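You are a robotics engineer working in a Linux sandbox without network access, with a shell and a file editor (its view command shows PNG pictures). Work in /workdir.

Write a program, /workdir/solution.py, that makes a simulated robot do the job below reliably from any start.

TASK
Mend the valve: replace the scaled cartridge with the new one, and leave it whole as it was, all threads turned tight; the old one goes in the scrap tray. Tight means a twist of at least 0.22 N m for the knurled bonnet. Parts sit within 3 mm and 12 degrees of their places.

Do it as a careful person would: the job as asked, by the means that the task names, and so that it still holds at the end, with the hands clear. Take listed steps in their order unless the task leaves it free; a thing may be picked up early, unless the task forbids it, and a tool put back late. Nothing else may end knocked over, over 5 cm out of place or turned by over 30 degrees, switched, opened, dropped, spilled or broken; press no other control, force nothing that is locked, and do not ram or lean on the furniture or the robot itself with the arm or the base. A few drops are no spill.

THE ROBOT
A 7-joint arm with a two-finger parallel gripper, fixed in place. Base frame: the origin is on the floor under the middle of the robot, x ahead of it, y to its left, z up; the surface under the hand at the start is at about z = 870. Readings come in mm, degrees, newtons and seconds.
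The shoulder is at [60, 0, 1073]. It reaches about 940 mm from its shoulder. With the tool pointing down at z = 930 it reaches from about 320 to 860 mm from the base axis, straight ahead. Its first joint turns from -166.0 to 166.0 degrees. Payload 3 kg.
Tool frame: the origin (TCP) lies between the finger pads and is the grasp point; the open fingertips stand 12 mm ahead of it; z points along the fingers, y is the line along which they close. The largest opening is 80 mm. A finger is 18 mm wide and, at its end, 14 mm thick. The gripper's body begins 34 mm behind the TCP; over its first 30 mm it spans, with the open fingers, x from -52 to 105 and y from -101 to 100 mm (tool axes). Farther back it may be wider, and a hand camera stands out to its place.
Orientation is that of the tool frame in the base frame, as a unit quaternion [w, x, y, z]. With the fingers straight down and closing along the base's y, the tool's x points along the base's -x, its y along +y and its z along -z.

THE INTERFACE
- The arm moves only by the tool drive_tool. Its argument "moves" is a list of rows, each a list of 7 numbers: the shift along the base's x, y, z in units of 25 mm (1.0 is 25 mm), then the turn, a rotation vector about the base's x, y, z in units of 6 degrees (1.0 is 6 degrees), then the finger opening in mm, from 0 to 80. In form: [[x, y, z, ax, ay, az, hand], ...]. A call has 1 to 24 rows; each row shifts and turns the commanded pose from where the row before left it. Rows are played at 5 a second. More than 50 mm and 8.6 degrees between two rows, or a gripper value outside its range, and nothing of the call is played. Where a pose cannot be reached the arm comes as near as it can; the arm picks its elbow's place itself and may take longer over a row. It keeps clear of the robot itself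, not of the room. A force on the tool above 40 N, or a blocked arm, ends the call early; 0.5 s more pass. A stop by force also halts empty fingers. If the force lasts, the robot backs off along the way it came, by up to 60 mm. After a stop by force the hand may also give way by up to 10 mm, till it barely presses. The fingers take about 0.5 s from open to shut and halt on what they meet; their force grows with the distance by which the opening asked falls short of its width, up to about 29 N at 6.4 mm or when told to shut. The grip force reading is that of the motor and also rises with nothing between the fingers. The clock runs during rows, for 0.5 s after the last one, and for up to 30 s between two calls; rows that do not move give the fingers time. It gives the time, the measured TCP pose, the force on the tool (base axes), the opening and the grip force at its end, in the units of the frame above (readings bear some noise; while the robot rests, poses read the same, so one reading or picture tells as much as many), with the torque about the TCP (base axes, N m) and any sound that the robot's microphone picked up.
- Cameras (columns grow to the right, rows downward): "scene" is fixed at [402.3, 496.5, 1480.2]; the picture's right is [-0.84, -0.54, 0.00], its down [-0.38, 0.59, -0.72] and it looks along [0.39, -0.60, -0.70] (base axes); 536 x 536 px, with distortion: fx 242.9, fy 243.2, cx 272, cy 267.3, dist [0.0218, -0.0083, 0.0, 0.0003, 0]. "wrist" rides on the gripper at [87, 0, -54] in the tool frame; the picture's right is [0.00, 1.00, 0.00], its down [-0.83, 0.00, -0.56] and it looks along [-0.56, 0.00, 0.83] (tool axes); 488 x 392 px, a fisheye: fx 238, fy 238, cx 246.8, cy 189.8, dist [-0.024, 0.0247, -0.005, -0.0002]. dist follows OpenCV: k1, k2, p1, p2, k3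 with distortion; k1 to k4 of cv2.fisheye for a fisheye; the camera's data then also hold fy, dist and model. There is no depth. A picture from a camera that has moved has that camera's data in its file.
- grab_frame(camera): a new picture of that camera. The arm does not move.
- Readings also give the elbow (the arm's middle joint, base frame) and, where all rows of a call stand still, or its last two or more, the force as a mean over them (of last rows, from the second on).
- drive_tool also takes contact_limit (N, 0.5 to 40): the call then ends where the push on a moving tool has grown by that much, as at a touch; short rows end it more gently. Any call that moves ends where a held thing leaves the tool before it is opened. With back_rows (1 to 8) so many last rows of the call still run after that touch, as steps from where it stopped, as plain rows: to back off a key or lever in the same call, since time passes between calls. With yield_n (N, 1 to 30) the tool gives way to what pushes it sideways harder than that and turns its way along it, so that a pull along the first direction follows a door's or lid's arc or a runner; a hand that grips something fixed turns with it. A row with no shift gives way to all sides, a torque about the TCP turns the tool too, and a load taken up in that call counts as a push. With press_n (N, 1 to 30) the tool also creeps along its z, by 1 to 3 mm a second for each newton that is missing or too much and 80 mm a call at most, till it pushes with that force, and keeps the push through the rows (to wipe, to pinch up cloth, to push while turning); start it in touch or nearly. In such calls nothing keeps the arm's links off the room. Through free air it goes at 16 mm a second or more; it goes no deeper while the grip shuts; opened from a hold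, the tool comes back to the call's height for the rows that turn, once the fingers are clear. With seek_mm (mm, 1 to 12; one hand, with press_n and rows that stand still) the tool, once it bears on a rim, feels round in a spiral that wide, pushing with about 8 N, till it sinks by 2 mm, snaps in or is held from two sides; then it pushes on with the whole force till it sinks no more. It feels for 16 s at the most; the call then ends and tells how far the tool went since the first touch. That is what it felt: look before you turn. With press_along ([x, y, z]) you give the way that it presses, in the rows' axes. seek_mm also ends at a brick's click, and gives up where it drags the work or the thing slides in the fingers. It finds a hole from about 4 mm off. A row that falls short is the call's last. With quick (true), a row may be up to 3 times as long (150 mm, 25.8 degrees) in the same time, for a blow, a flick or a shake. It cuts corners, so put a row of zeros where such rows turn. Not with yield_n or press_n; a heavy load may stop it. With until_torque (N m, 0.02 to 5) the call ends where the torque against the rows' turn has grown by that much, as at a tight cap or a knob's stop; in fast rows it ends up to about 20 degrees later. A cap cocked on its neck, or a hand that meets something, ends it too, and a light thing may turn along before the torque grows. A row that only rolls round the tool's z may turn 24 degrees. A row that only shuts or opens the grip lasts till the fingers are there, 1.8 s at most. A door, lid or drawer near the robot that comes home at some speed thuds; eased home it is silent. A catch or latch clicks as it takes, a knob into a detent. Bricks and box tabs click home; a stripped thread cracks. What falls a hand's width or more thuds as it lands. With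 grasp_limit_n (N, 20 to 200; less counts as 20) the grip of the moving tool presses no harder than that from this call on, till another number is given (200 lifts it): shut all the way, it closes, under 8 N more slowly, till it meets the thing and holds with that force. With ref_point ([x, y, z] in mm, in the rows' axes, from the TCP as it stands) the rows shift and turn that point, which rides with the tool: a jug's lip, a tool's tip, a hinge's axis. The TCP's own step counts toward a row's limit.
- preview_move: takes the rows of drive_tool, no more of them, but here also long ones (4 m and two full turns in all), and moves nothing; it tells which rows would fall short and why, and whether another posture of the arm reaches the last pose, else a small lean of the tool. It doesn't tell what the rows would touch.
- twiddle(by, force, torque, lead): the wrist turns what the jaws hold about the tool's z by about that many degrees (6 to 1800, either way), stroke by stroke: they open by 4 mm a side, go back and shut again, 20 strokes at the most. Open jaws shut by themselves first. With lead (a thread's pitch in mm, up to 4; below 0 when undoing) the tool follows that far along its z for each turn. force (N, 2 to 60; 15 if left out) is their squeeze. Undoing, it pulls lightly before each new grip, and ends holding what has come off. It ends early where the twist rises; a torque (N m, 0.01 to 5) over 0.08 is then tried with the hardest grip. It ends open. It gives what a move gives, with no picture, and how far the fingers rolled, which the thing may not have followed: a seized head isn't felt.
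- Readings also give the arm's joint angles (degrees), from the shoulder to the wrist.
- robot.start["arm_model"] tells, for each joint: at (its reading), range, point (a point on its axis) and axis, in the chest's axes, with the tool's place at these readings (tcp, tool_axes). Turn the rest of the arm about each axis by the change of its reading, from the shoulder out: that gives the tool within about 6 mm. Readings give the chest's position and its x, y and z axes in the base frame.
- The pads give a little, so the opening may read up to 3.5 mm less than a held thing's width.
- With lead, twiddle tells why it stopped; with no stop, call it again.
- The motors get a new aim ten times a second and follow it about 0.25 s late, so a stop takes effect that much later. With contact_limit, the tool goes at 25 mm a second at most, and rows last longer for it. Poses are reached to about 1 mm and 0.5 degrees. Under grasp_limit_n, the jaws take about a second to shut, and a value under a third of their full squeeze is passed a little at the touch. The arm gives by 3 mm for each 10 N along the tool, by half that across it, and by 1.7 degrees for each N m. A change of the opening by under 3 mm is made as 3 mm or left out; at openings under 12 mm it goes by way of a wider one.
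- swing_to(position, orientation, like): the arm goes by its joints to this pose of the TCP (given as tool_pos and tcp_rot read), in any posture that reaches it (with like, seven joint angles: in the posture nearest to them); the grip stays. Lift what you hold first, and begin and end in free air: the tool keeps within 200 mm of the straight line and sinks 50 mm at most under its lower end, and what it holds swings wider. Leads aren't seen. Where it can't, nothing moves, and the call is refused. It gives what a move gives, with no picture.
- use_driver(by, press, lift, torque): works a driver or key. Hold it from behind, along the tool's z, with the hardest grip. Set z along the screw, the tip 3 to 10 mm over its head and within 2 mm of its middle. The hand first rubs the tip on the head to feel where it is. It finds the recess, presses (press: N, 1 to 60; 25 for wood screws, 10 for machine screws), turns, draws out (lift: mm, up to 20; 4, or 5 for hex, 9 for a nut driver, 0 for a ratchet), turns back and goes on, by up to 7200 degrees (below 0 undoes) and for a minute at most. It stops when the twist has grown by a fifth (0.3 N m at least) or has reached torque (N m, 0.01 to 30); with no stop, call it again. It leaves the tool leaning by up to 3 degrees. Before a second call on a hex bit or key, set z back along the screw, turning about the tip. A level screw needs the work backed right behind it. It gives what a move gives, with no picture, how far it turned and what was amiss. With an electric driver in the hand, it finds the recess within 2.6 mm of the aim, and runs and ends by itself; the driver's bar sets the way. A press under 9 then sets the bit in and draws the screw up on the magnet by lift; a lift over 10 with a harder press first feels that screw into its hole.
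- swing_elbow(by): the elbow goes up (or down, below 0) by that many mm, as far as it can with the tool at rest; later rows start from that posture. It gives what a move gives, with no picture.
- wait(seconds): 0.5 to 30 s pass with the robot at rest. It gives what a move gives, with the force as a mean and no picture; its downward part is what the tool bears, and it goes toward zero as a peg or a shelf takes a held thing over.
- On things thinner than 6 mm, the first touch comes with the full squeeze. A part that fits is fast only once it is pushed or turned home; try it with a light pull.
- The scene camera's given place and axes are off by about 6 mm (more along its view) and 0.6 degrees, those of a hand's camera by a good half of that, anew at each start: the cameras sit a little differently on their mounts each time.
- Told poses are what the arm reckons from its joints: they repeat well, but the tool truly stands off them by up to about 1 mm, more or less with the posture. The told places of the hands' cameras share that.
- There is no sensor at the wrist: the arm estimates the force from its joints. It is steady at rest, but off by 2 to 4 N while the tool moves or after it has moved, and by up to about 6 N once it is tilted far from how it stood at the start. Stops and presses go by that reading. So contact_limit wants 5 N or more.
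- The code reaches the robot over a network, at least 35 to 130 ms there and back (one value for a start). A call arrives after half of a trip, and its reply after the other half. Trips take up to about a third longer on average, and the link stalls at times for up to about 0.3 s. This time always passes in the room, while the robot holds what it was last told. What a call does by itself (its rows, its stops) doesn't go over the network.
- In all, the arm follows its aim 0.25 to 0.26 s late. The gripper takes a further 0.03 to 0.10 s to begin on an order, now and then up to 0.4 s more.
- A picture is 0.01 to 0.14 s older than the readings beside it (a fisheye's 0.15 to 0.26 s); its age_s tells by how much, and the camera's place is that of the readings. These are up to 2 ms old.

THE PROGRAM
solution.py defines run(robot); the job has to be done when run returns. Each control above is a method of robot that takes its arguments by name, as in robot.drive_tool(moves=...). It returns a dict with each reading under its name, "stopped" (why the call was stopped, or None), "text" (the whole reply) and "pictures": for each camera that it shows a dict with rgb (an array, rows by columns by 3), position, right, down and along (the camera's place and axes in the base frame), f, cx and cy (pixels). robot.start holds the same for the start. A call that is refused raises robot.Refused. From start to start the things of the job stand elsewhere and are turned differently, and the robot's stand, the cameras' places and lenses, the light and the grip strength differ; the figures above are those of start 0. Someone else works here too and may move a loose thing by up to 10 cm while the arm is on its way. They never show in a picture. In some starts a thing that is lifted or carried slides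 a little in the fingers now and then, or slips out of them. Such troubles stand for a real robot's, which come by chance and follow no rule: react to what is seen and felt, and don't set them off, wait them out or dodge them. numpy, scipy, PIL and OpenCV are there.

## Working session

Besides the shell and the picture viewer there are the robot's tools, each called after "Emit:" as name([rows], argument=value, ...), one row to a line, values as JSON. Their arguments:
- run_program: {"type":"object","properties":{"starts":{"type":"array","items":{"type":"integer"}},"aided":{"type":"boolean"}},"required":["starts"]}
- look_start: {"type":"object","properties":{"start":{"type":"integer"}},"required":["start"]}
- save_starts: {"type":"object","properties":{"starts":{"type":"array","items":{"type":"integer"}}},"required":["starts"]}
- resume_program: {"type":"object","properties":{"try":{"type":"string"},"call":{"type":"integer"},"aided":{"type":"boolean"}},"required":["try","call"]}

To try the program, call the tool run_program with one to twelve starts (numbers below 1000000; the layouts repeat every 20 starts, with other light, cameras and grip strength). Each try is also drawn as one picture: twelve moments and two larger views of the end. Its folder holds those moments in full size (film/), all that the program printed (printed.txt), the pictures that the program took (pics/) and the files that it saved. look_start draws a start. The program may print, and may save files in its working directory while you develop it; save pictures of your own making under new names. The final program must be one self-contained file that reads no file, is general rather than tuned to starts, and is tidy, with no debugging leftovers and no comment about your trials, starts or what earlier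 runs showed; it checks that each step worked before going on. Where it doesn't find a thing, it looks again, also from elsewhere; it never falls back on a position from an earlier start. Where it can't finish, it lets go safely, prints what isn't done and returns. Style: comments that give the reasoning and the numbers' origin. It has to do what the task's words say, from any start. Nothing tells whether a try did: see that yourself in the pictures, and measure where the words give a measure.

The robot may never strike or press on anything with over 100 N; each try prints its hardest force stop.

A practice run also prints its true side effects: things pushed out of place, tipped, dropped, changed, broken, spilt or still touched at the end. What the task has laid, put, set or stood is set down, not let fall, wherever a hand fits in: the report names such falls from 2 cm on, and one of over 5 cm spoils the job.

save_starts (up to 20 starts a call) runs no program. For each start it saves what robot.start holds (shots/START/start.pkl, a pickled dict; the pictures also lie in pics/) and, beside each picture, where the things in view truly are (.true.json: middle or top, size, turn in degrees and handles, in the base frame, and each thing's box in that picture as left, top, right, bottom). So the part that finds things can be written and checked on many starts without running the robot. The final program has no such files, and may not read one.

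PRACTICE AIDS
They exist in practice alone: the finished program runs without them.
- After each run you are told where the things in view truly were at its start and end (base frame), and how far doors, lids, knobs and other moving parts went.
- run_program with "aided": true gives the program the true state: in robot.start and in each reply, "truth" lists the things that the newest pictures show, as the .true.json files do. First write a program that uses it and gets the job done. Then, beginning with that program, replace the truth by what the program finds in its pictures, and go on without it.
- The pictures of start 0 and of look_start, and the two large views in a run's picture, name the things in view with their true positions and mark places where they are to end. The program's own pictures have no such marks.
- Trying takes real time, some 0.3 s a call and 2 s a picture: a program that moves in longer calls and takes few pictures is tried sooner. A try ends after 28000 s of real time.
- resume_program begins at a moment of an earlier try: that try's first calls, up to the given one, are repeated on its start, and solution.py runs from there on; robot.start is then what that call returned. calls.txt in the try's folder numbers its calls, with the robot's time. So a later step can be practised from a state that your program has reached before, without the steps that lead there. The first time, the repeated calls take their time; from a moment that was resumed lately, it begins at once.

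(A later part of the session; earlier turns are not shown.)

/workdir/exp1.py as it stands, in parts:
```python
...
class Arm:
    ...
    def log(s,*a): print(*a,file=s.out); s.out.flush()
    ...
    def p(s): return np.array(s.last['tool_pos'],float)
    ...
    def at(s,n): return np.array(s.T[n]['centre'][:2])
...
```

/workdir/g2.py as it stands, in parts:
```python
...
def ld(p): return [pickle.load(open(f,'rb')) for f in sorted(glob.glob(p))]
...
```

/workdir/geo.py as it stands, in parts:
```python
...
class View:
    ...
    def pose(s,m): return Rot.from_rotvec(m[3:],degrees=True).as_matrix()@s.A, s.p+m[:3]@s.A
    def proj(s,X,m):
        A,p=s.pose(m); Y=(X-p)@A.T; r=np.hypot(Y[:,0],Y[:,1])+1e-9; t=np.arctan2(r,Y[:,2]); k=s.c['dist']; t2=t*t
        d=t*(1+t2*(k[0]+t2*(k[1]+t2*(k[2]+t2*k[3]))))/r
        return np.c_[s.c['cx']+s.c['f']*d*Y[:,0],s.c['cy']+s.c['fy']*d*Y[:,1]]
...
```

View /workdir/a.png

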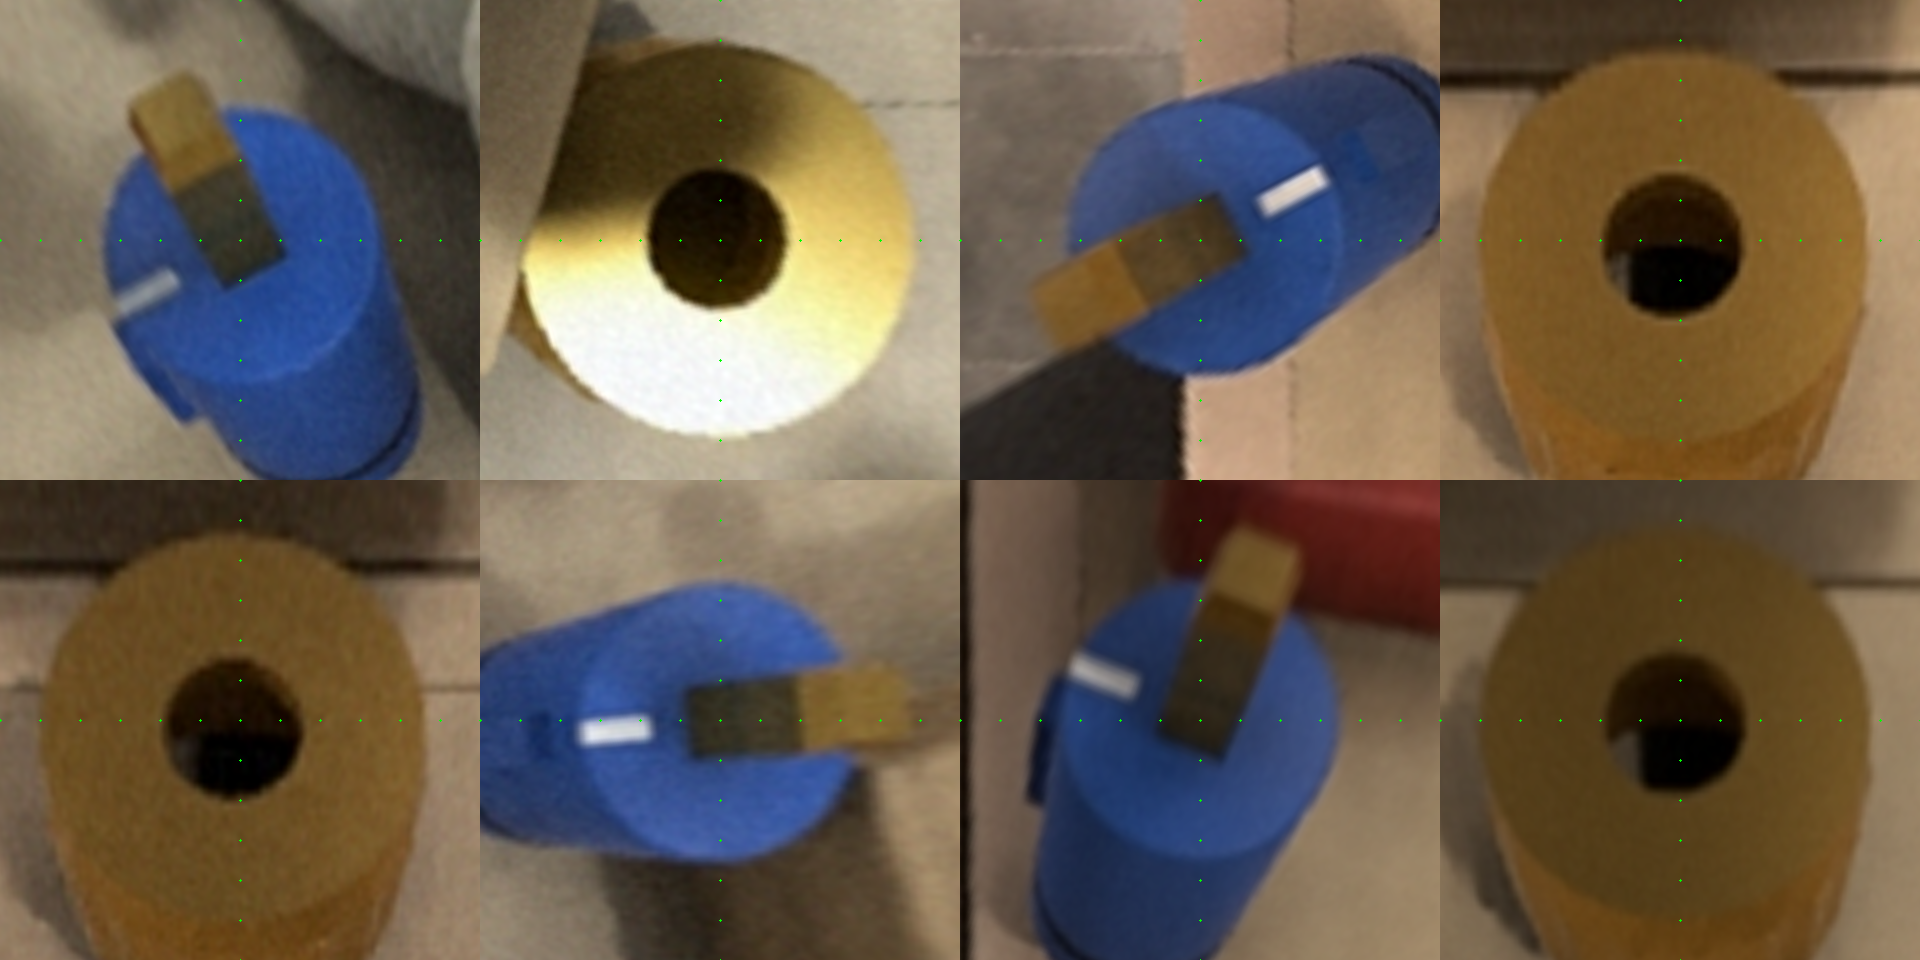

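```bash
cd /workdir && head -c 700 runs/013_start5/calls.txt; echo; ls runs/013_start5/pics runs/012_start3/pics | head -20; cat runs/013_start5/pics/*wrist.json | head -c 700; cat > g3.py <<'EOF'
from g2 import *
ims=[]
for run in sorted(glob.glob('runs/012_*')):
    D=ld(run+'/0[12]*.pkl'); tv=D[1]['truth']['shower valve']['centre']; v=View(D[0]['pic'])
    g=np.arange(-400,400,3.); X=np.stack([*np.meshgrid(g[40:-30]+tv[0],-g+tv[1]),np.full((len(g),len(g)-70),870)],-1)
    uv=v.proj(X.reshape(-1,3),np.zeros(6)).reshape(*X.shape[:2],2).astype(np.float32); im=cv2.remap(cv2.GaussianBlur(v.rgb,(0,0),1),uv[...,0],uv[...,1],cv2.INTER_LINEAR)
    L=np.log(im+8); c=np.stack([L[...,0]-L[...,2],L[...,0]-L[...,1]],-1)
    near=np.hypot(*(X[...,:2]-tv[:2]).transpose(2,0,1))<200; med=np.median(c[near],0); print(med)
    d=c-med; m=(d[...,0]<-.09)|(d[...,0]>.25)|(abs(d[...,1]-.35*d[...,0])>.05)
    vis=np.clip(np.stack([128+d[...,0]*500]*3,-1),0,255)
    ims.append(np.vstack([im,vis,np.where(m[...,None],im*.3+[120,0,120],im)]).astype(np.uint8))
cv2.imwrite('a.png',cv2.resize(np.hstack(ims),None,fx=1.25,fy=1.25)[...,::-1])
EOF
python3 g3.py
```

```text
1 2.4 s drive_tool
2 4.3 s drive_tool
3 5.5 s drive_tool
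4 7.2 s drive_tool
5 10.2 s drive_tool
6 11.8 s drive_tool
7 13.1 s drive_tool
8 14.6 s drive_tool
9 17.1 s drive_tool
10 18.9 s drive_tool
11 19.7 s drive_tool
12 22.0 s drive_tool
13 23.5 s drive_tool
14 26.0 s drive_tool
15 27.0 s drive_tool
16 27.8 s drive_tool
17 30.1 s drive_tool
18 31.6 s drive_tool
19 34.1 s drive_tool
20 35.1 s drive_tool
21 35.9 s drive_tool
22 38.2 s drive_tool
23 39.7 s drive_tool
24 42.2 s drive_tool
25 43.2 s drive_tool
26 43.9 s drive_tool
27 46.3 s drive_tool
28 47.8 s drive_tool
29 50.3 s drive_tool
30 51.3 s drive_tool
31 52.0 s drive_tool
32 54.4 s drive_tool
33 55.9 s drive_tool
34 58.4 s drive_tool
runs/012_start3/pics:
000_scene.json
000_scene.png
000_wrist.json
000_wrist.png
002_wrist.json
002_wrist.png
004_wrist.json
004_wrist.png
007_wrist.json
007_wrist.png
009_wrist.json
009_wrist.png
012_wrist.json
012_wrist.png
016_wrist.json
016_wrist.png
036_wrist.json
036_wrist.png
042_wrist.json
{"position": [251.7, 333.0, 1189.1], "right": [-0.003, 1.0, 0.0018], "down": [0.8277, 0.0014, 0.5613], "along": [0.5613, 0.0032, -0.8277], "f": 238.0, "cx": 246.8, "cy": 189.8, "fy": 238.0, "dist": [-0.024, 0.0247, -0.005, -0.0002], "model": "fisheye", "age_s": 0.175}{"position": [680.9, 184.1, 1075.5], "right": [-0.4654, -0.8851, -0.0012], "down": [-0.7318, 0.384, 0.5631], "along": [-0.4979, 0.263, -0.8264], "f": 238.0, "cx": 246.8, "cy": 189.8, "fy": 238.0, "dist": [-0.024, 0.0247, -0.005, -0.0002], "model": "fisheye", "age_s": 0.168}[0.23166227 0.074646  ]
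[0.26482892 0.11118245]
[0.45424438 0.18459272]
[0.392339   0.16458917]
[0.380754   0.16435337]
[0.3303709  0.13390875]
[0.28875184 0.10401988]
[0.39558434 0.15506983]
```

View /workdir/a.png

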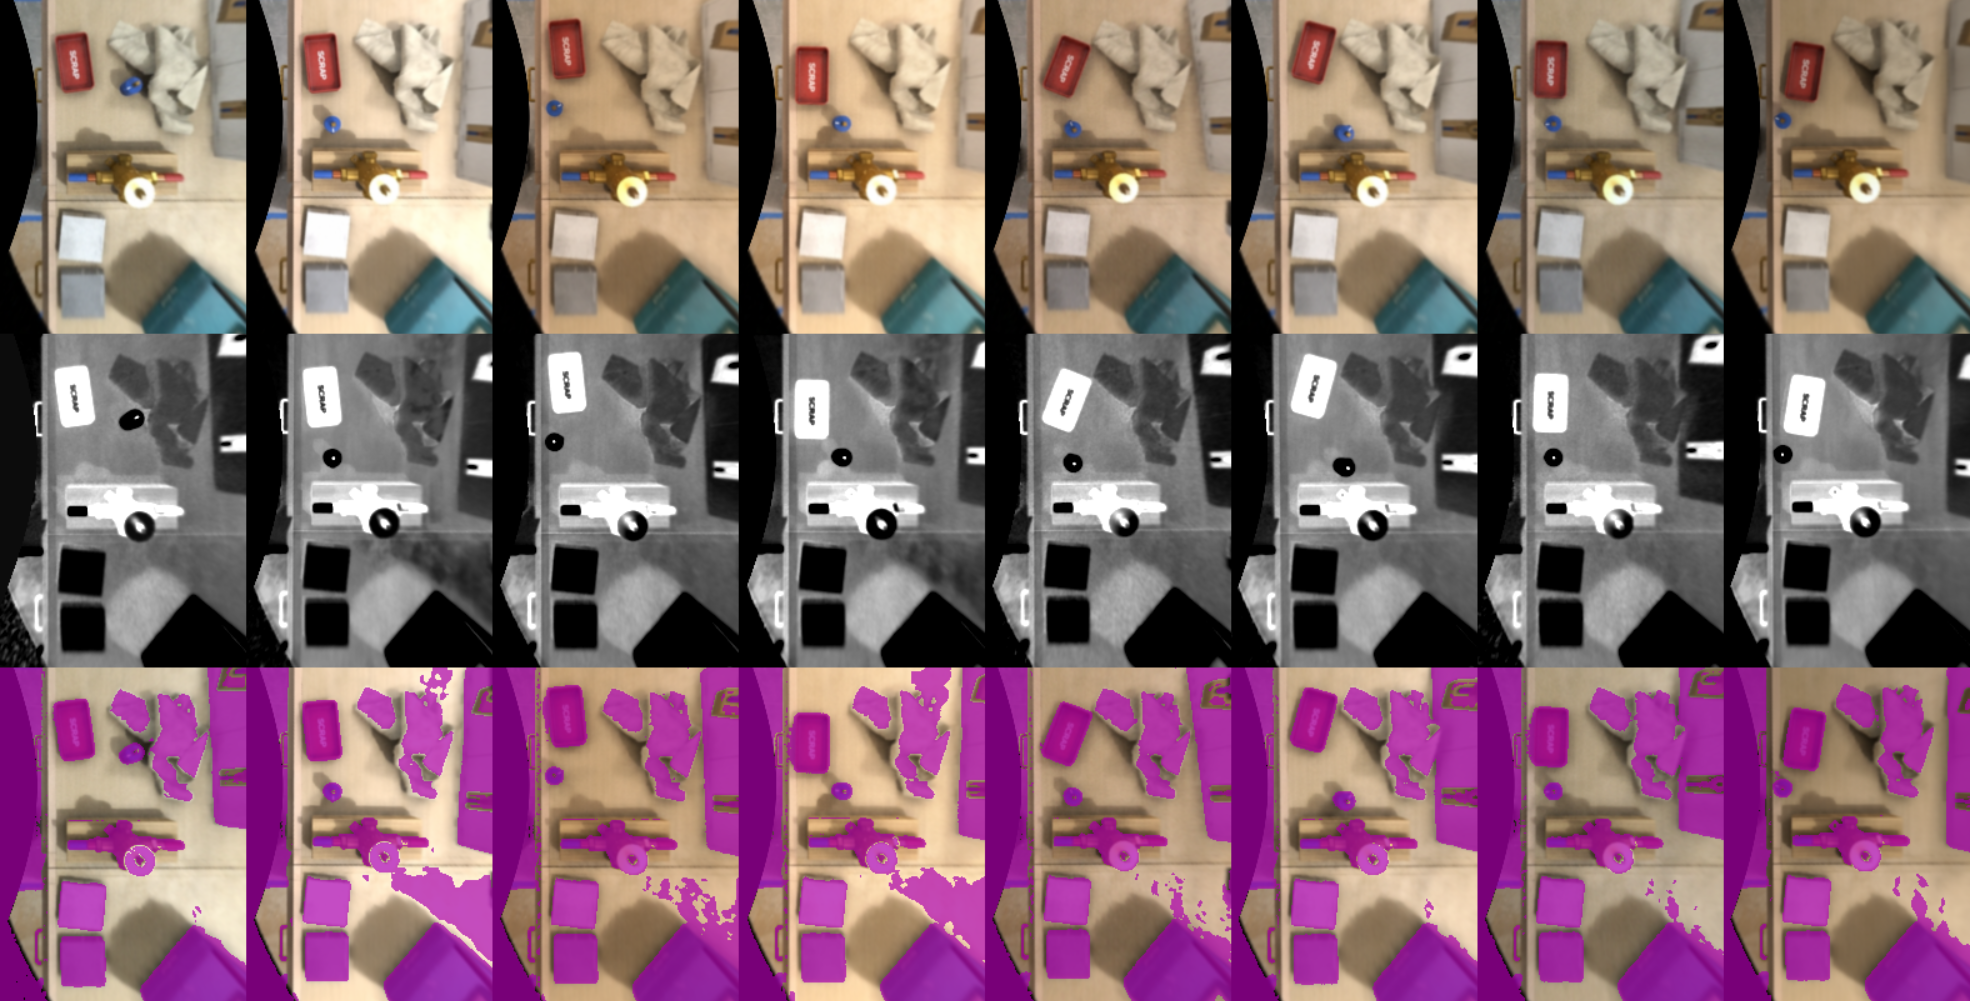

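```bash
cd /workdir && mkdir -p src && cat > src/a_vision.py <<'EOF'
"""Replace the scaled cartridge of a shower valve with the new one.

The bonnet is unscrewed and parked on the bench, the old cartridge goes into
the scrap tray, the new one goes into the valve with its lug in the slot, and
the bonnet is screwed back on until the wrist feels it tight.

All things are found with the wrist camera, by fitting the outlines of
cylinders to edges in its pictures. Every step begins by looking and ends with
a check, so a step that went wrong (a part was moved, or slipped) is simply
begun again. Units are mm, degrees, N and N m.
"""
from collections import namedtuple

import cv2
import numpy as np
from scipy import ndimage
from scipy.optimize import least_squares
from scipy.spatial.transform import Rotation


# ---------------------------------------------------------------- geometry

def unit(vectors):
    return vectors / (np.linalg.norm(vectors, axis=-1, keepdims=True) + 1e-9)


def wrap(angle):
    return (angle + 180) % 360 - 180


def spin(x=0.0, y=0.0, z=0.0):
    """The matrix of a rotation vector."""
    return Rotation.from_rotvec([x, y, z], degrees=True).as_matrix()


def rotation_vector(matrix):
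    return Rotation.from_matrix(matrix).as_rotvec(degrees=True)


def bearing(vector):
    return np.degrees(np.arctan2(vector[1], vector[0]))


def apart(a, b):
    """The distance between two places, seen from above."""
    return np.hypot(a[0] - b[0], a[1] - b[1])


def grid(*axes):
    return np.stack(np.meshgrid(*axes, indexing="ij"), -1).reshape(-1, len(axes))


class Pose:
    """A rigid frame. `pose @ other` chains frames or carries points out of it."""

    def __init__(self, at=(0, 0, 0), axes=np.eye(3)):
        self.at = np.array(at, float)
        self.axes = axes

    def __matmul__(self, other):
        if isinstance(other, Pose):
            return Pose(self @ other.at, self.axes @ other.axes)
        return np.asarray(other, float) @ self.axes.T + self.at

    def inverse(self):
        return Pose(-self.at @ self.axes, self.axes.T)

    def shifted(self, x=0.0, y=0.0, z=0.0):
        return Pose(self.at + (x, y, z), self.axes)

    def at_height(self, z):
        return self.shifted(z=z - self.at[2])

    @property
    def yaw(self):
        return bearing(self.axes[:, 0])

    @property
    def lean(self):
        """The angle between the frame's z and straight up."""
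        return np.degrees(np.arccos(np.clip(self.axes[2, 2], -1, 1)))


# ------------------------------------------------------------------- parts
# Sizes were measured on the parts, from pictures and by touch. A part's frame
# has its origin in the middle of its underside, z up along its axis, and x
# towards the key: the cartridge's lug, or the valve's slot and blue pipe.

BENCH = 870.0           # height of the bench top, as the task gives it
NECK_TOP = BENCH + 106  # rim of the valve's bore
CARTRIDGE_SEAT = BENCH + 72   # underside of a cartridge that is fully home
BONNET_SEAT = BENCH + 89      # underside of the bonnet when it is tight
PITCH = 2.0             # of the bonnet's thread
THREAD = 4 * 360.0      # from where the thread takes to the seat
SLEEVE_Z = 53.0         # the pipes' coloured sleeves, above the bench
SLEEVE_FROM, SLEEVE_TO = 77.3, 115.0    # and from the valve's axis
BODY_TOP, STEM_TOP = 42.0, 61.0         # of a cartridge
STEM_WIDTH = 8.5        # across the flats of its square stem
TRAY_SIZE = (130.0, 75.0)
TRAY_FLOOR, TRAY_RIM = BENCH + 4, BENCH + 22

# A cylinder from end `a` to end `b`. `channel` is the picture channel in which
# its edges are sought, and `edges` says which of them show there:
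#   "outer"  the silhouette          "all"  the silhouette and the creases
#   "band"   the coloured side only  "rim"  only the circle at end b
Drum = namedtuple("Drum", "a b radius edges channel")
Part = namedtuple("Part", "name drums radius height")

VALVE = (Drum((SLEEVE_FROM, 0, SLEEVE_Z), (SLEEVE_TO, 0, SLEEVE_Z), 7.6, "band", "blue"),
         Drum((-SLEEVE_FROM, 0, SLEEVE_Z), (-SLEEVE_TO, 0, SLEEVE_Z), 7.6, "band", "red"))
CLOSED_VALVE = VALVE + (Drum((0, 0, 89), (0, 0, 117), 24.6, "rim", "rgb"),)
# A cartridge's foot is chamfered, so its outline begins 1.2 mm up.
NEW = Part("new cartridge", (Drum((0, 0, 1.2), (0, 0, BODY_TOP), 17.2, "outer", "blue"),),
           17.3, BODY_TOP)
OLD = Part("old cartridge", (Drum((0, 0, 1.2), (0, 0, BODY_TOP), 17.2, "all", "rgb"),),
           17.3, BODY_TOP)
BONNET = Part("bonnet", (Drum((0, 0, 0), (0, 0, 28), 24.8, "all", "rgb"),
                         Drum((0, 0, 27), (0, 0, 28), 8.5, "rim", "rgb")), 25.4, 28.0)


def middle(part, pose):
    return pose @ (0, 0, part.height / 2)


def outline(drum, eyes, spacing):
    """Points on a drum's edges as seen from each eye, all in the part's frame.

    Returns the points, the edge's direction at each, and which of them show.
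    """
    a, b = np.array(drum.a, float), np.array(drum.b, float)
    axis = unit(b - a)
    first = unit(np.cross(axis, (0, 1, 0)))
    angles = np.linspace(0, 2 * np.pi, int(2 * np.pi * drum.radius / spacing) + 6, endpoint=False)
    ring = np.outer(np.cos(angles), first) + np.outer(np.sin(angles), np.cross(axis, first))
    side = (eyes - a) @ ring.T > drum.radius
    pieces = []
    for end, outward in ((a, -1), (b, 1)):
        face = (outward * (eyes - end) @ axis > 0)[:, None] & np.ones_like(side)
        shows = {"outer": side != face, "all": side | face, "band": side,
                 "rim": face & (outward > 0)}[drum.edges]
        pieces.append((end + drum.radius * ring, np.cross(axis, ring), shows))
    if drum.edges != "rim":
        # The two lines along which the line of sight grazes the side.
        radial = eyes - a - np.outer((eyes - a) @ axis, axis)
        cosine = np.minimum(drum.radius / (np.linalg.norm(radial, axis=1, keepdims=True) + 1e-9), 1)
        count = int(np.linalg.norm(b - a) / spacing)
        line = a + np.outer((np.arange(count) + 0.5) / count, b - a)
        for sign in (-1, 1):
            graze = cosine * unit(radial) + sign * np.sqrt(1 - cosine ** 2) * np.cross(axis, unit(radial))
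            pieces.append((line + drum.radius * graze[:, None], axis, np.tile(cosine < 1, count)))
    points = [np.broadcast_to(p, shows.shape + (3,)) for p, _, shows in pieces]
    ways = [np.broadcast_to(w, shows.shape + (3,)) for _, w, shows in pieces]
    return np.concatenate(points, 1), np.concatenate(ways, 1), np.hstack([p[2] for p in pieces])


# ------------------------------------------------------------------ vision

def sample(image, pixels):
    """Interpolated values of an image with channels, at (column, row) pixels."""
    where = [pixels[..., 1], pixels[..., 0]]
    return np.stack([ndimage.map_coordinates(image[..., c], where, order=1, mode="nearest")
                     for c in range(image.shape[2])], -1)


class View:
    """A picture of the wrist's fisheye camera, with its place."""

    def __init__(self, picture, mount):
        told = Pose(picture["position"], np.array([picture[k] for k in ("right", "down", "along")]).T)
        self.pose = told @ mount
        self.focus = np.array([picture["f"], picture["fy"]])
        self.centre = np.array([picture["cx"], picture["cy"]])
        self.lens = np.r_[1, picture["dist"]]
        self.rgb = picture["rgb"].astype(np.float32)
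        red, green, blue = cv2.split(self.rgb)
        # Linear in the colours, so that blur does not shift an edge. In "blue"
        # and "red" the thing is brighter than wood, brass and copper.
        self.channels = {"rgb": self.rgb, "blue": (blue - red)[..., None],
                         "red": (red - 2 * green)[..., None]}
        # Masks by colour ratios, which hold in any brightness; the small
        # offsets keep out the grain of dark places.
        red, green, blue = cv2.split(cv2.GaussianBlur(self.rgb, (0, 0), 0.8))
        self.blue = (blue > 1.35 * red + 8) & (blue > 1.15 * green + 4)
        self.red = (red > 1.75 * green + 8) & (red > 1.6 * blue + 8) & (green < 1.35 * blue + 8)

    def project(self, points, correction=Pose()):
        local = (self.pose @ correction).inverse() @ points
        angle = np.arctan2(np.hypot(local[..., 0], local[..., 1]), local[..., 2])
        radius = angle * np.polyval(self.lens[::-1], angle ** 2)
        return self.centre + self.focus * unit(local[..., :2]) * radius[..., None]

    def on_plane(self, pixels, height):
        """Where the pixels' rays meet a level plane; far away if they do not."""
        offset = (np.asarray(pixels, float) - self.centre) / self.focus
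        angles = np.linspace(0, 1.5, 300)
        angle = np.interp(np.linalg.norm(offset, axis=-1, keepdims=True),
                          angles * np.polyval(self.lens[::-1], angles ** 2), angles)
        rays = np.concatenate([unit(offset) * np.sin(angle), np.cos(angle)], -1) @ self.pose.axes.T
        return self.pose.at + rays * (height - self.pose.at[2]) / np.minimum(rays[..., 2:], -0.01)

    def shows(self, pixels):
        """Whether pixels lie in the lens's circle and above the gripper's body."""
        rows, columns = self.rgb.shape[:2]
        inside = np.all((pixels > 2) & (pixels < (columns - 3, 0.85 * rows)), -1)
        return inside & (np.linalg.norm((pixels - self.centre) / self.focus, axis=-1) < 1.03)

    def trace(self, drum, pose, spacing, shifts=np.zeros((1, 3))):
        """A drum's outline for each shift of its part: points in the part's
        frame, their pixels, the outward normals there, and which are in view."""
        points, ways, shown = outline(drum, pose.inverse() @ (self.pose.at - shifts), spacing)
        pixels = self.project(pose @ points + shifts[:, None])
        normals = unit(self.project(pose @ (points + 0.1 * ways) + shifts[:, None]) - pixels)
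        normals = normals[..., ::-1] * (1, -1)
        inner = self.project(pose @ (np.add(drum.a, drum.b) / 2) + shifts[:, None])
        normals *= np.sign(np.sum((pixels - inner) * normals, -1, keepdims=True))
        return points, pixels, normals, shown & self.shows(pixels)

    def step_across(self, channel, pixels, normals, half):
        """How much a channel falls (or, for "rgb", changes) across pixels."""
        image = self.channels[channel]
        change = sample(image, pixels - half * normals) - sample(image, pixels + half * normals)
        return np.linalg.norm(change, axis=-1) if channel == "rgb" else change[..., 0]

    def find_edges(self, channel, pixels, normals, reach):
        """The offset of the best edge along each normal, and a weight for it."""
        offsets = np.arange(-reach - 0.5, reach + 0.6, 0.5)
        normals = normals[:, None]
        steps = self.step_across(channel, pixels[:, None] + offsets[:, None] * normals, normals, 0.5)
        best = 1 + np.argmax(steps[:, 1:-1] * (1 - 0.4 * (offsets[1:-1] / reach) ** 2), 1)
        before, peak, after = (steps[np.arange(len(best)), best + k] for k in (-1, 0, 1))
        # Grain makes steps of up to 6 grey levels; a clear edge has 20 or more.
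        found = (peak >= np.maximum(before, after)) & (peak > 6)
        between = 0.25 * (before - after) / np.minimum(before - 2 * peak + after, -1e-6)
        return found * (offsets[best] + between), found * np.minimum(peak / 20, 1)


# `support` is the share of the outline that lies on a clear edge.
Fit = namedtuple("Fit", "pose support correction")


def fit(drums, pose, views, spread, pivot=None, reaches=(5, 3, 2), mount_spread=(0,) * 6):
    """Move a part's pose until its outline lies on the edges in the views.

    `spread` says how far it is expected to shift along and turn about the axes
    of `pivot` (0: not at all), and `mount_spread` the same for the camera on
    its mount. `reaches` are the pixels searched on each side, round by round.
    """
    pivot = pivot or Pose(pose.at)
    local = pivot.inverse() @ pose
    spread = np.array([*spread, *mount_spread], float)
    free = spread > 0

    def unpack(x):
        d = np.zeros(12)
        d[free] = x * spread[free]
        return pivot @ Pose(d[:3], spin(*d[3:6])) @ local, Pose(d[6:9], spin(*d[9:]))

    def misfit(x):
        moved, correction = unpack(x)
        return np.concatenate([np.sum((view.project(moved @ points, correction) - edges) * normals, 1) * weights
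                               for view, points, edges, normals, weights in matches] + [0.5 * x])

    x = np.zeros(free.sum())
    for reach in reaches:
        moved, correction = unpack(x)
        matches = []
        for view in views:
            for drum in drums:
                points, _, normals, shown = view.trace(drum, moved, 3.0)
                points, normals = points[shown], normals[shown]
                pixels = view.project(moved @ points, correction)
                offsets, weights = view.find_edges(drum.channel, pixels, normals, reach)
                matches.append((view, points, pixels + offsets[:, None] * normals, normals, weights))
        x = least_squares(misfit, x, loss="cauchy", f_scale=reach / 4, max_nfev=15).x
    moved, correction = unpack(x)
    weights = np.concatenate([match[-1] for match in matches])
    on_edge = abs(misfit(x)[:len(weights)]) < 0.9 * weights
    # A few points at the picture's border must not pass for a whole outline.
    return Fit(moved, np.sum(weights * on_edge) / max(len(weights), 45), correction)


def blobs(mask, least):
    """The pixels of each patch of a mask that has at least so many."""
    count, labels = cv2.connectedComponents(mask.astype(np.uint8))
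    sizes = np.bincount(labels.ravel())
    return [np.argwhere(labels == k)[:, ::-1] for k in range(1, count) if sizes[k] >= least]


def find_valve(view):
    """The valve's pose, from a blue and a red sleeve the right distance apart."""
    blue, red = ([view.on_plane(blob.mean(0), BENCH + SLEEVE_Z) for blob in blobs(mask, 12)]
                 for mask in (view.blue, view.red))
    fits = []
    for cold in blue:
        for hot in red:
            # The bonnet may hide a part of the far sleeve, hence the wide margin.
            if abs(apart(cold, hot) - SLEEVE_FROM - SLEEVE_TO) < 28 and apart(cold, (0, 0)) < 1000:
                guess = Pose((cold + hot) / 2, spin(z=bearing(cold - hot))).at_height(BENCH)
                fits.append(fit(VALVE, guess, [view], (10, 10, 0, 0, 0, 5), reaches=(9, 6, 3, 2)))
    best = max(fits, key=lambda found: found.support, default=None)
    return best.pose if best and best.support > 0.55 else None


def find_tray(view):
    """The tray's pose, with x along it: the red patch that has its size."""
    for blob in blobs(view.red, 150):
        places = view.on_plane(blob, TRAY_RIM - 3)[:, :2].astype(np.float32)
        centre, sides, angle = cv2.minAreaRect(places)
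        if np.all(abs(np.sort(sides)[::-1] - TRAY_SIZE) < 14):
            return Pose((*centre, TRAY_FLOOR), spin(z=angle + 90 * (sides[1] > sides[0])))
    return None


def resting_poses(part):
    """The ways a part can rest on the bench, with its middle over x = y = 0."""
    standing = [Pose((0, 0, BENCH))]
    lying = [Pose((0, 0, BENCH + part.radius), spin(z=yaw) @ spin(y=90)) @ Pose((0, 0, -part.height / 2))
             for yaw in range(0, 360, 15)]
    return standing, lying


def has_colour(view, part, pose):
    """Whether what is seen at a pose is coloured like the part."""
    inside = grid(*[np.linspace(-0.6, 0.6, 7) * part.radius] * 2, np.linspace(0.1, 0.9, 5) * part.height)
    pixels = view.project(pose @ inside)
    blue, red = sample(np.dstack([view.blue, view.red]).astype(np.float32), pixels).mean(0)
    return blue > 0.5 if part is NEW else blue + red < 0.15


def search(view, part, rests, centre, radius, allowed):
    """The best fit of a part in one of the resting poses, within a circle."""
    steps = np.arange(-radius, radius + 1, 3.0)
    shifts = grid(steps + centre[0], steps + centre[1], [0.0])
    shifts = shifts[(apart(shifts.T, centre) <= radius) & allowed(shifts)]
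    shifts = shifts[view.shows(view.project(shifts + (0, 0, BENCH + 20)))]
    if not len(shifts):
        return None
    scores = np.zeros((len(rests), len(shifts)))
    for score, rest in zip(scores, rests):
        for drum in part.drums[:1]:
            _, pixels, normals, shown = view.trace(drum, rest, 12.0, shifts)
            steps = view.step_across(drum.channel, pixels, normals, 2.0)
            along = view.step_across(drum.channel, pixels, normals[..., ::-1] * (1, -1), 2.0)
            score += np.sum(np.clip((steps - abs(along)) / 40, 0, 1) * shown, 1) / np.maximum(shown.sum(1), 12)
    fits = []
    for _ in range(6):
        which, where = np.unravel_index(np.argmax(scores), scores.shape)
        scores[:, apart(shifts.T, shifts[where]) < 10] = 0
        guess = rests[which].shifted(*shifts[where])
        found = fit(part.drums, guess, [view], (4, 4, 1, 0, 0, 10 * (guess.lean > 45)),
                    Pose(middle(part, guess)))
        if has_colour(view, part, found.pose):
            fits.append(found)
    return max(fits, key=lambda found: found.support, default=None)


def find_key(view, pose):
    """The upright new cartridge's pose, turned so that x points to its lug.

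    A white stripe on the top marks the lug. Returns None if it does not show.
    """
    angles = np.arange(360.0)
    radii, turns = np.meshgrid(np.arange(9.5, 16, 1.0), np.radians(angles), indexing="ij")
    points = pose @ np.stack([radii * np.cos(turns), radii * np.sin(turns), np.full_like(radii, BODY_TOP)], -1)
    whiteness = sample(view.rgb, view.project(points)).min(-1)
    # The stem, whose end may glint, hides what lies behind it.
    hidden = np.zeros(radii.shape, bool)
    for height in np.linspace(BODY_TOP, STEM_TOP, 6):
        hidden |= np.linalg.norm(view.project(points) - view.project(pose @ (0, 0, height)), axis=-1) \
            < 7 * view.focus[0] / np.linalg.norm(pose @ (0, 0, height) - view.pose.at)
    profile = np.sum((whiteness - np.median(whiteness)) * ~hidden, 0) / np.maximum(np.sum(~hidden, 0), 2)
    # The stripe is 3 mm wide: about 14 degrees of this ring.
    ridge = ndimage.gaussian_filter1d(profile, 4, mode="wrap") - ndimage.gaussian_filter1d(profile, 20, mode="wrap")
    best = np.argmax(ridge)
    rival = ridge[abs(wrap(angles - best)) > 30].max()
    if ridge[best] < max(12, 2 * rival):
        return None
    return pose @ Pose(axes=spin(z=angles[best]))


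class Clutter:
    """A map of where the bench is not bare, from one view."""

    CELL = 4.0

    def __init__(self, view, centre):
        steps = np.arange(-440, 441, self.CELL)
        self.corner = centre[:2] + steps[0]
        self.places = grid(steps + centre[0], steps + centre[1], [BENCH]).reshape(len(steps), len(steps), 3)
        pixels = view.project(self.places)
        # Logarithms do not depend on the brightness; the median wipes out
        # grain and thin lines such as joints in the top.
        colour = np.log(cv2.medianBlur(sample(view.rgb, pixels), 5) + 8)
        slope = np.max([ndimage.gaussian_gradient_magnitude(colour[..., c], 0.8) for c in range(3)], 0)
        # Most of what lies round the valve is bench, so that gives its tint.
        tint = colour[..., 0] - colour[..., 2]
        tint -= np.median(tint[np.linalg.norm(self.places - centre, axis=-1) < 200])
        # Glare and soft shadows stay within these limits; things do not.
        self.map = (slope > 0.06) | (abs(tint) > 0.22) | ~view.shows(pixels)

    def share(self, points):
        """The share of the points that lie over clutter."""
        cells = (points[:, :2] - self.corner) / self.CELL
        return ndimage.map_coordinates(self.map.astype(float), cells.T, order=0, cval=1).mean()

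    def room(self):
        """For each place of the map, its distance from the nearest clutter."""
        return ndimage.distance_transform_edt(~self.map) * self.CELL
EOF
cat > t1.py <<'EOF'
import sys,pickle,glob,json,time; sys.path.insert(0,'src')
from a_vision import *
def ld(p): return [(f,pickle.load(open(f,'rb'))) for f in sorted(glob.glob(p))]
if __name__=='__main__':
  T={}
  for i in range(20):
    s=pickle.load(open(f'shots/{i}/start.pkl','rb')); v=View(s['pictures']['wrist'],Pose())
    T={t['name']:t for c in ('scene','wrist') for t in json.load(open(f'shots/{i}/pics/000_{c}.true.json'))['things']}
    t0=time.time(); p=find_valve(v); t=find_tray(v); t1=time.time()
    n=search(v,NEW,resting_poses(NEW)[0],T['knurled bonnet']['centre'],300,lambda s:True)
    print(i,p and (np.round(p.at[:2]-T['knurled bonnet']['centre'][:2],1),round(p.yaw,1)), t and (np.round(t.at[:2]-T['tray']['top'][:2]),round(wrap(2*(t.yaw-T['tray']['yaw']))/2)), n and (np.round(n.pose.at[:2]-T['new cartridge']['centre'][:2]),round(n.support,2)),round(t1-t0,2),round(time.time()-t1,2))
EOF
python3 t1.py
```

```text
0 (array([-6.6,  0.2]), np.float64(179.9)) (array([-8., -3.]), -1) (array([-4., -0.]), np.float32(0.79)) 0.04 0.77
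1 (array([-4.5, -3.1]), np.float64(-179.8)) (array([ -7., -11.]), 0) (array([-2., -3.]), np.float32(0.78)) 0.11 0.76
2 None (array([-18.,  -0.]), 0) (array([-1.,  1.]), np.float32(0.74)) 0.01 0.58
3 (array([-2.9, -3.3]), np.float64(-180.0)) (array([ -4., -10.]), -1) (array([ 0., -1.]), np.float32(0.84)) 0.05 0.61
4 None (array([ 1., -0.]), 0) (array([11.,  2.]), np.float32(0.85)) 0.08 0.59
5 None (array([-11.,  -3.]), 0) (array([5., 0.]), np.float32(0.76)) 0.04 0.64
6 None (array([-7., -2.]), 0) (array([ 9., -1.]), np.float32(0.8)) 0.04 0.64
7 (array([-1.2, -0.8]), np.float64(179.8)) (array([ 1., -9.]), 0) (array([4., 3.]), np.float32(0.72)) 0.06 0.58
8 (array([-0.3,  6.9]), np.float64(-179.9)) (array([-2.,  3.]), -1) (array([2., 8.]), np.float32(0.79)) 0.09 0.64
9 None (array([ -2., -12.]), 0) (array([ 6., -2.]), np.float32(0.78)) 0.03 0.65
10 None (array([-11.,   5.]), 1) (array([-7.,  7.]), np.float32(0.73)) 0.06 0.66
11 (array([-3.1,  1.2]), np.float64(-180.0)) (array([-2., -5.]), 0) (array([-1.,  2.]), np.float32(0.72)) 0.09 0.59
12 None None (array([ 4., 18.]), np.float32(0.77)) 0.01 0.61
13 (array([-0.9, -0.2]), np.float64(-180.0)) None (array([3., 3.]), np.float32(0.78)) 0.11 0.59
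14 (array([-0.8, -0.3]), np.float64(180.0)) (array([-3., -2.]), 0) (array([ 1., -1.]), np.float32(0.79)) 0.03 0.58
15 None (array([-6., -7.]), -1) (array([3., 1.]), np.float32(0.59)) 0.03 0.63
16 (array([ 2.9, -2.5]), np.float64(-179.9)) (array([ 1., -7.]), 0) (array([9., 5.]), np.float32(0.81)) 0.06 0.76
17 None (array([-11.,   3.]), -1) (array([-3.,  3.]), np.float32(0.79)) 0.01 0.59
18 (array([-1.5, -3.9]), np.float64(180.0)) (array([ -1., -11.]), 0) (array([ 6., -3.]), np.float32(0.91)) 0.1 0.61
19 None (array([-11.,   3.]), 0) (array([11., -7.]), np.float32(0.92)) 0.01 0.61
```

```bash
cd /workdir && cut -c1-200 runs/013_start5/log.txt | sed 's/\.0,/,/g; s/\.0\]/]/g' | sed -n '3,40p' | grep -v '^[0-9.]* 9 ' | cut -c1-170
```

```text
5.5 2 {} p [605.5, 225.1, 976] yaw -39.6 F [0.37, 2.18, -0.32] Mz -0.34 w 50.6 j [-9, 60] B [605, 225, 973] -90.0 0 V [605, 225, 920] -90.0  
7.2 6 {'press_n': 12} p [605.5, 225.1, 975.9] yaw -39.6 F [-3.58, 0.51, 11.2] Mz -0.28 w 50.6 j [-9, 60] B [605, 225, 973] -90.0 0 V [605, 225, 920] -90.0  
10.2 12 {'press_n': 12} p [605.6, 225.1, 975.9] yaw -15.9 F [-3, 0.5, 10.1] Mz -0.18 w 50.6 j [-7, 37] B [605, 225, 973] -66.0 0 V [605, 225, 920] -90.0  
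11.8 2 {} p [605.5, 225, 975.9] yaw -15.9 F [0.97, 1.63, -0.04] Mz -0.17 w 63.6 j [-6, 37] B [605, 225, 973] -66.0 0 V [605, 225, 920] -90.0  
after press [ 0.5  0.  -0.1]
13.1 4 {} p [605, 224.7, 969.5] yaw -39.5 F [-0.7, 1.2, -1.5] Mz -0.15 w 63.6 j [-9, 60] B [605, 225, 973] -66.0 0 V [605, 225, 920] -90.0  
    [ 0.  -0.3 -6.5]
stroke 0 24
14.6 1 {} p [605.1, 224.6, 969.5] yaw -39.5 F [-0.52, 0.76, -0.14] Mz -0.18 w 50.9 j [-9, 60] B [605, 225, 973] -66.0 0 V [605, 225, 920] -90.0  
17.1 10 {} p [605.3, 224.3, 970.6] yaw 152.5 F [0.99, 0.3, 3.04] Mz -0.22 w 51.0 j [13, -127] B [605, 225, 974] 108.0 0 V [605, 225, 920] -89.0  
18.9 1 {} p [605.2, 224.2, 970.5] yaw 152.5 F [1.2, 0.08, 0.26] Mz -0.24 w 64.0 j [13, -127] B [605, 225, 974] 108.0 0 V [605, 225, 920] -89.0  
19.7 1 {} p [605.2, 224.2, 970.5] yaw 152.5 F [1.2, 0.1, 0.1] Mz -0.24 w 64.0 j [13, -127] B [605, 225, 974] 108.0 0 V [605, 225, 920] -89.0  
stroke 1 216
23.5 1 {} p [604.7, 225, 970.5] yaw -39.9 F [0.84, 2.46, 0.22] Mz -0.14 w 50.2 j [-5, 61] B [605, 225, 974] 108.0 0 V [605, 225, 920] -89.0  
26.0 10 {} p [605.1, 224.2, 972] yaw 152.6 F [0.92, 0.12, 1.32] Mz -0.28 w 50.0 j [16, -127] B [605, 225, 975] -61.0 0 V [605, 225, 920] -89.0  
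27.0 1 {} p [605, 224.5, 970.8] yaw 152.5 F [0.75, 1.14, -0.49] Mz -0.24 w 64.0 j [16, -127] B [605, 225, 975] -61.0 0 V [605, 225, 920] -89.0  
27.8 1 {} p [605, 224.5, 972.2] yaw 152.5 F [0.3, 0.6, 0] Mz -0.18 w 64.0 j [16, -127] B [605, 225, 975] -61.0 0 V [605, 225, 920] -89.0  
stroke 2 408
31.6 1 {} p [604.8, 224.8, 972.3] yaw -39.6 F [-0.45, 0, 0.49] Mz -0.2 w 51.0 j [-6, 61] B [605, 225, 975] -61.0 0 V [605, 225, 920] -89.0  
34.1 10 {} p [605.1, 224.2, 973.2] yaw 152.6 F [1.04, 0.92, 0.42] Mz -0.29 w 51.0 j [15, -127] B [605, 225, 976] 131.0 0 V [605, 225, 920] -89.0  
35.1 1 {} p [605.1, 224.5, 972] yaw 152.2 F [-0.41, 0.42, -2.23] Mz -0.26 w 64.0 j [15, -127] B [605, 225, 976] 131.0 0 V [605, 225, 920] -89.0  
35.9 1 {} p [605.5, 224.1, 973.2] yaw 152.1 F [-0.7, 0.1, -1.4] Mz -0.22 w 64.0 j [15, -127] B [605, 225, 976] 131.0 0 V [605, 225, 920] -89.0  
stroke 3 600
39.7 1 {} p [604.8, 224.5, 972.5] yaw -39.8 F [1.14, -0.76, -1.17] Mz -0.18 w 50.3 j [-3, 62] B [605, 225, 976] 131.0 0 V [605, 225, 920] -89.0  
42.2 10 {} p [605.1, 224.5, 973.4] yaw 152.3 F [0.56, 0.66, 1.68] Mz -0.27 w 50.3 j [14, -127] B [605, 225, 977] -37.0 0 V [605, 225, 920] -89.0  
43.2 1 {} p [604.9, 224.7, 973] yaw 152.3 F [0.44, 0.99, 0.45] Mz -0.23 w 64.3 j [14, -127] B [605, 225, 977] -37.0 0 V [605, 225, 920] -89.0  
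43.9 1 {} p [604.8, 224.8, 974.4] yaw 152.3 F [0.8, 0.2, -1.6] Mz -0.25 w 64.3 j [14, -127] B [605, 225, 977] -37.0 0 V [605, 225, 920] -89.0  
stroke 4 792
47.8 1 {} p [605, 224.6, 974.4] yaw -39.8 F [0.38, 0.78, -0.68] Mz -0.18 w 50.9 j [-4, 61] B [605, 225, 977] -37.0 0 V [605, 225, 920] -89.0  
50.3 10 {} p [605.1, 224.6, 975.3] yaw 152.6 F [0.81, -0.11, 2.49] Mz -0.12 w 50.9 j [14, -127] B [605, 225, 978] 156.0 0 V [605, 225, 920] -89.0  
51.3 1 {} p [605, 224.9, 974] yaw 152.1 F [0.81, 0.74, -0.45] Mz -0.16 w 63.9 j [13, -127] B [605, 225, 978] 156.0 0 V [605, 225, 920] -89.0  
52.0 1 {} p [605.2, 224.7, 975.5] yaw 152.1 F [1.2, 1, -2.6] Mz -0.19 w 63.9 j [13, -127] B [605, 225, 978] 156.0 0 V [605, 225, 920] -89.0  
stroke 5 984
```

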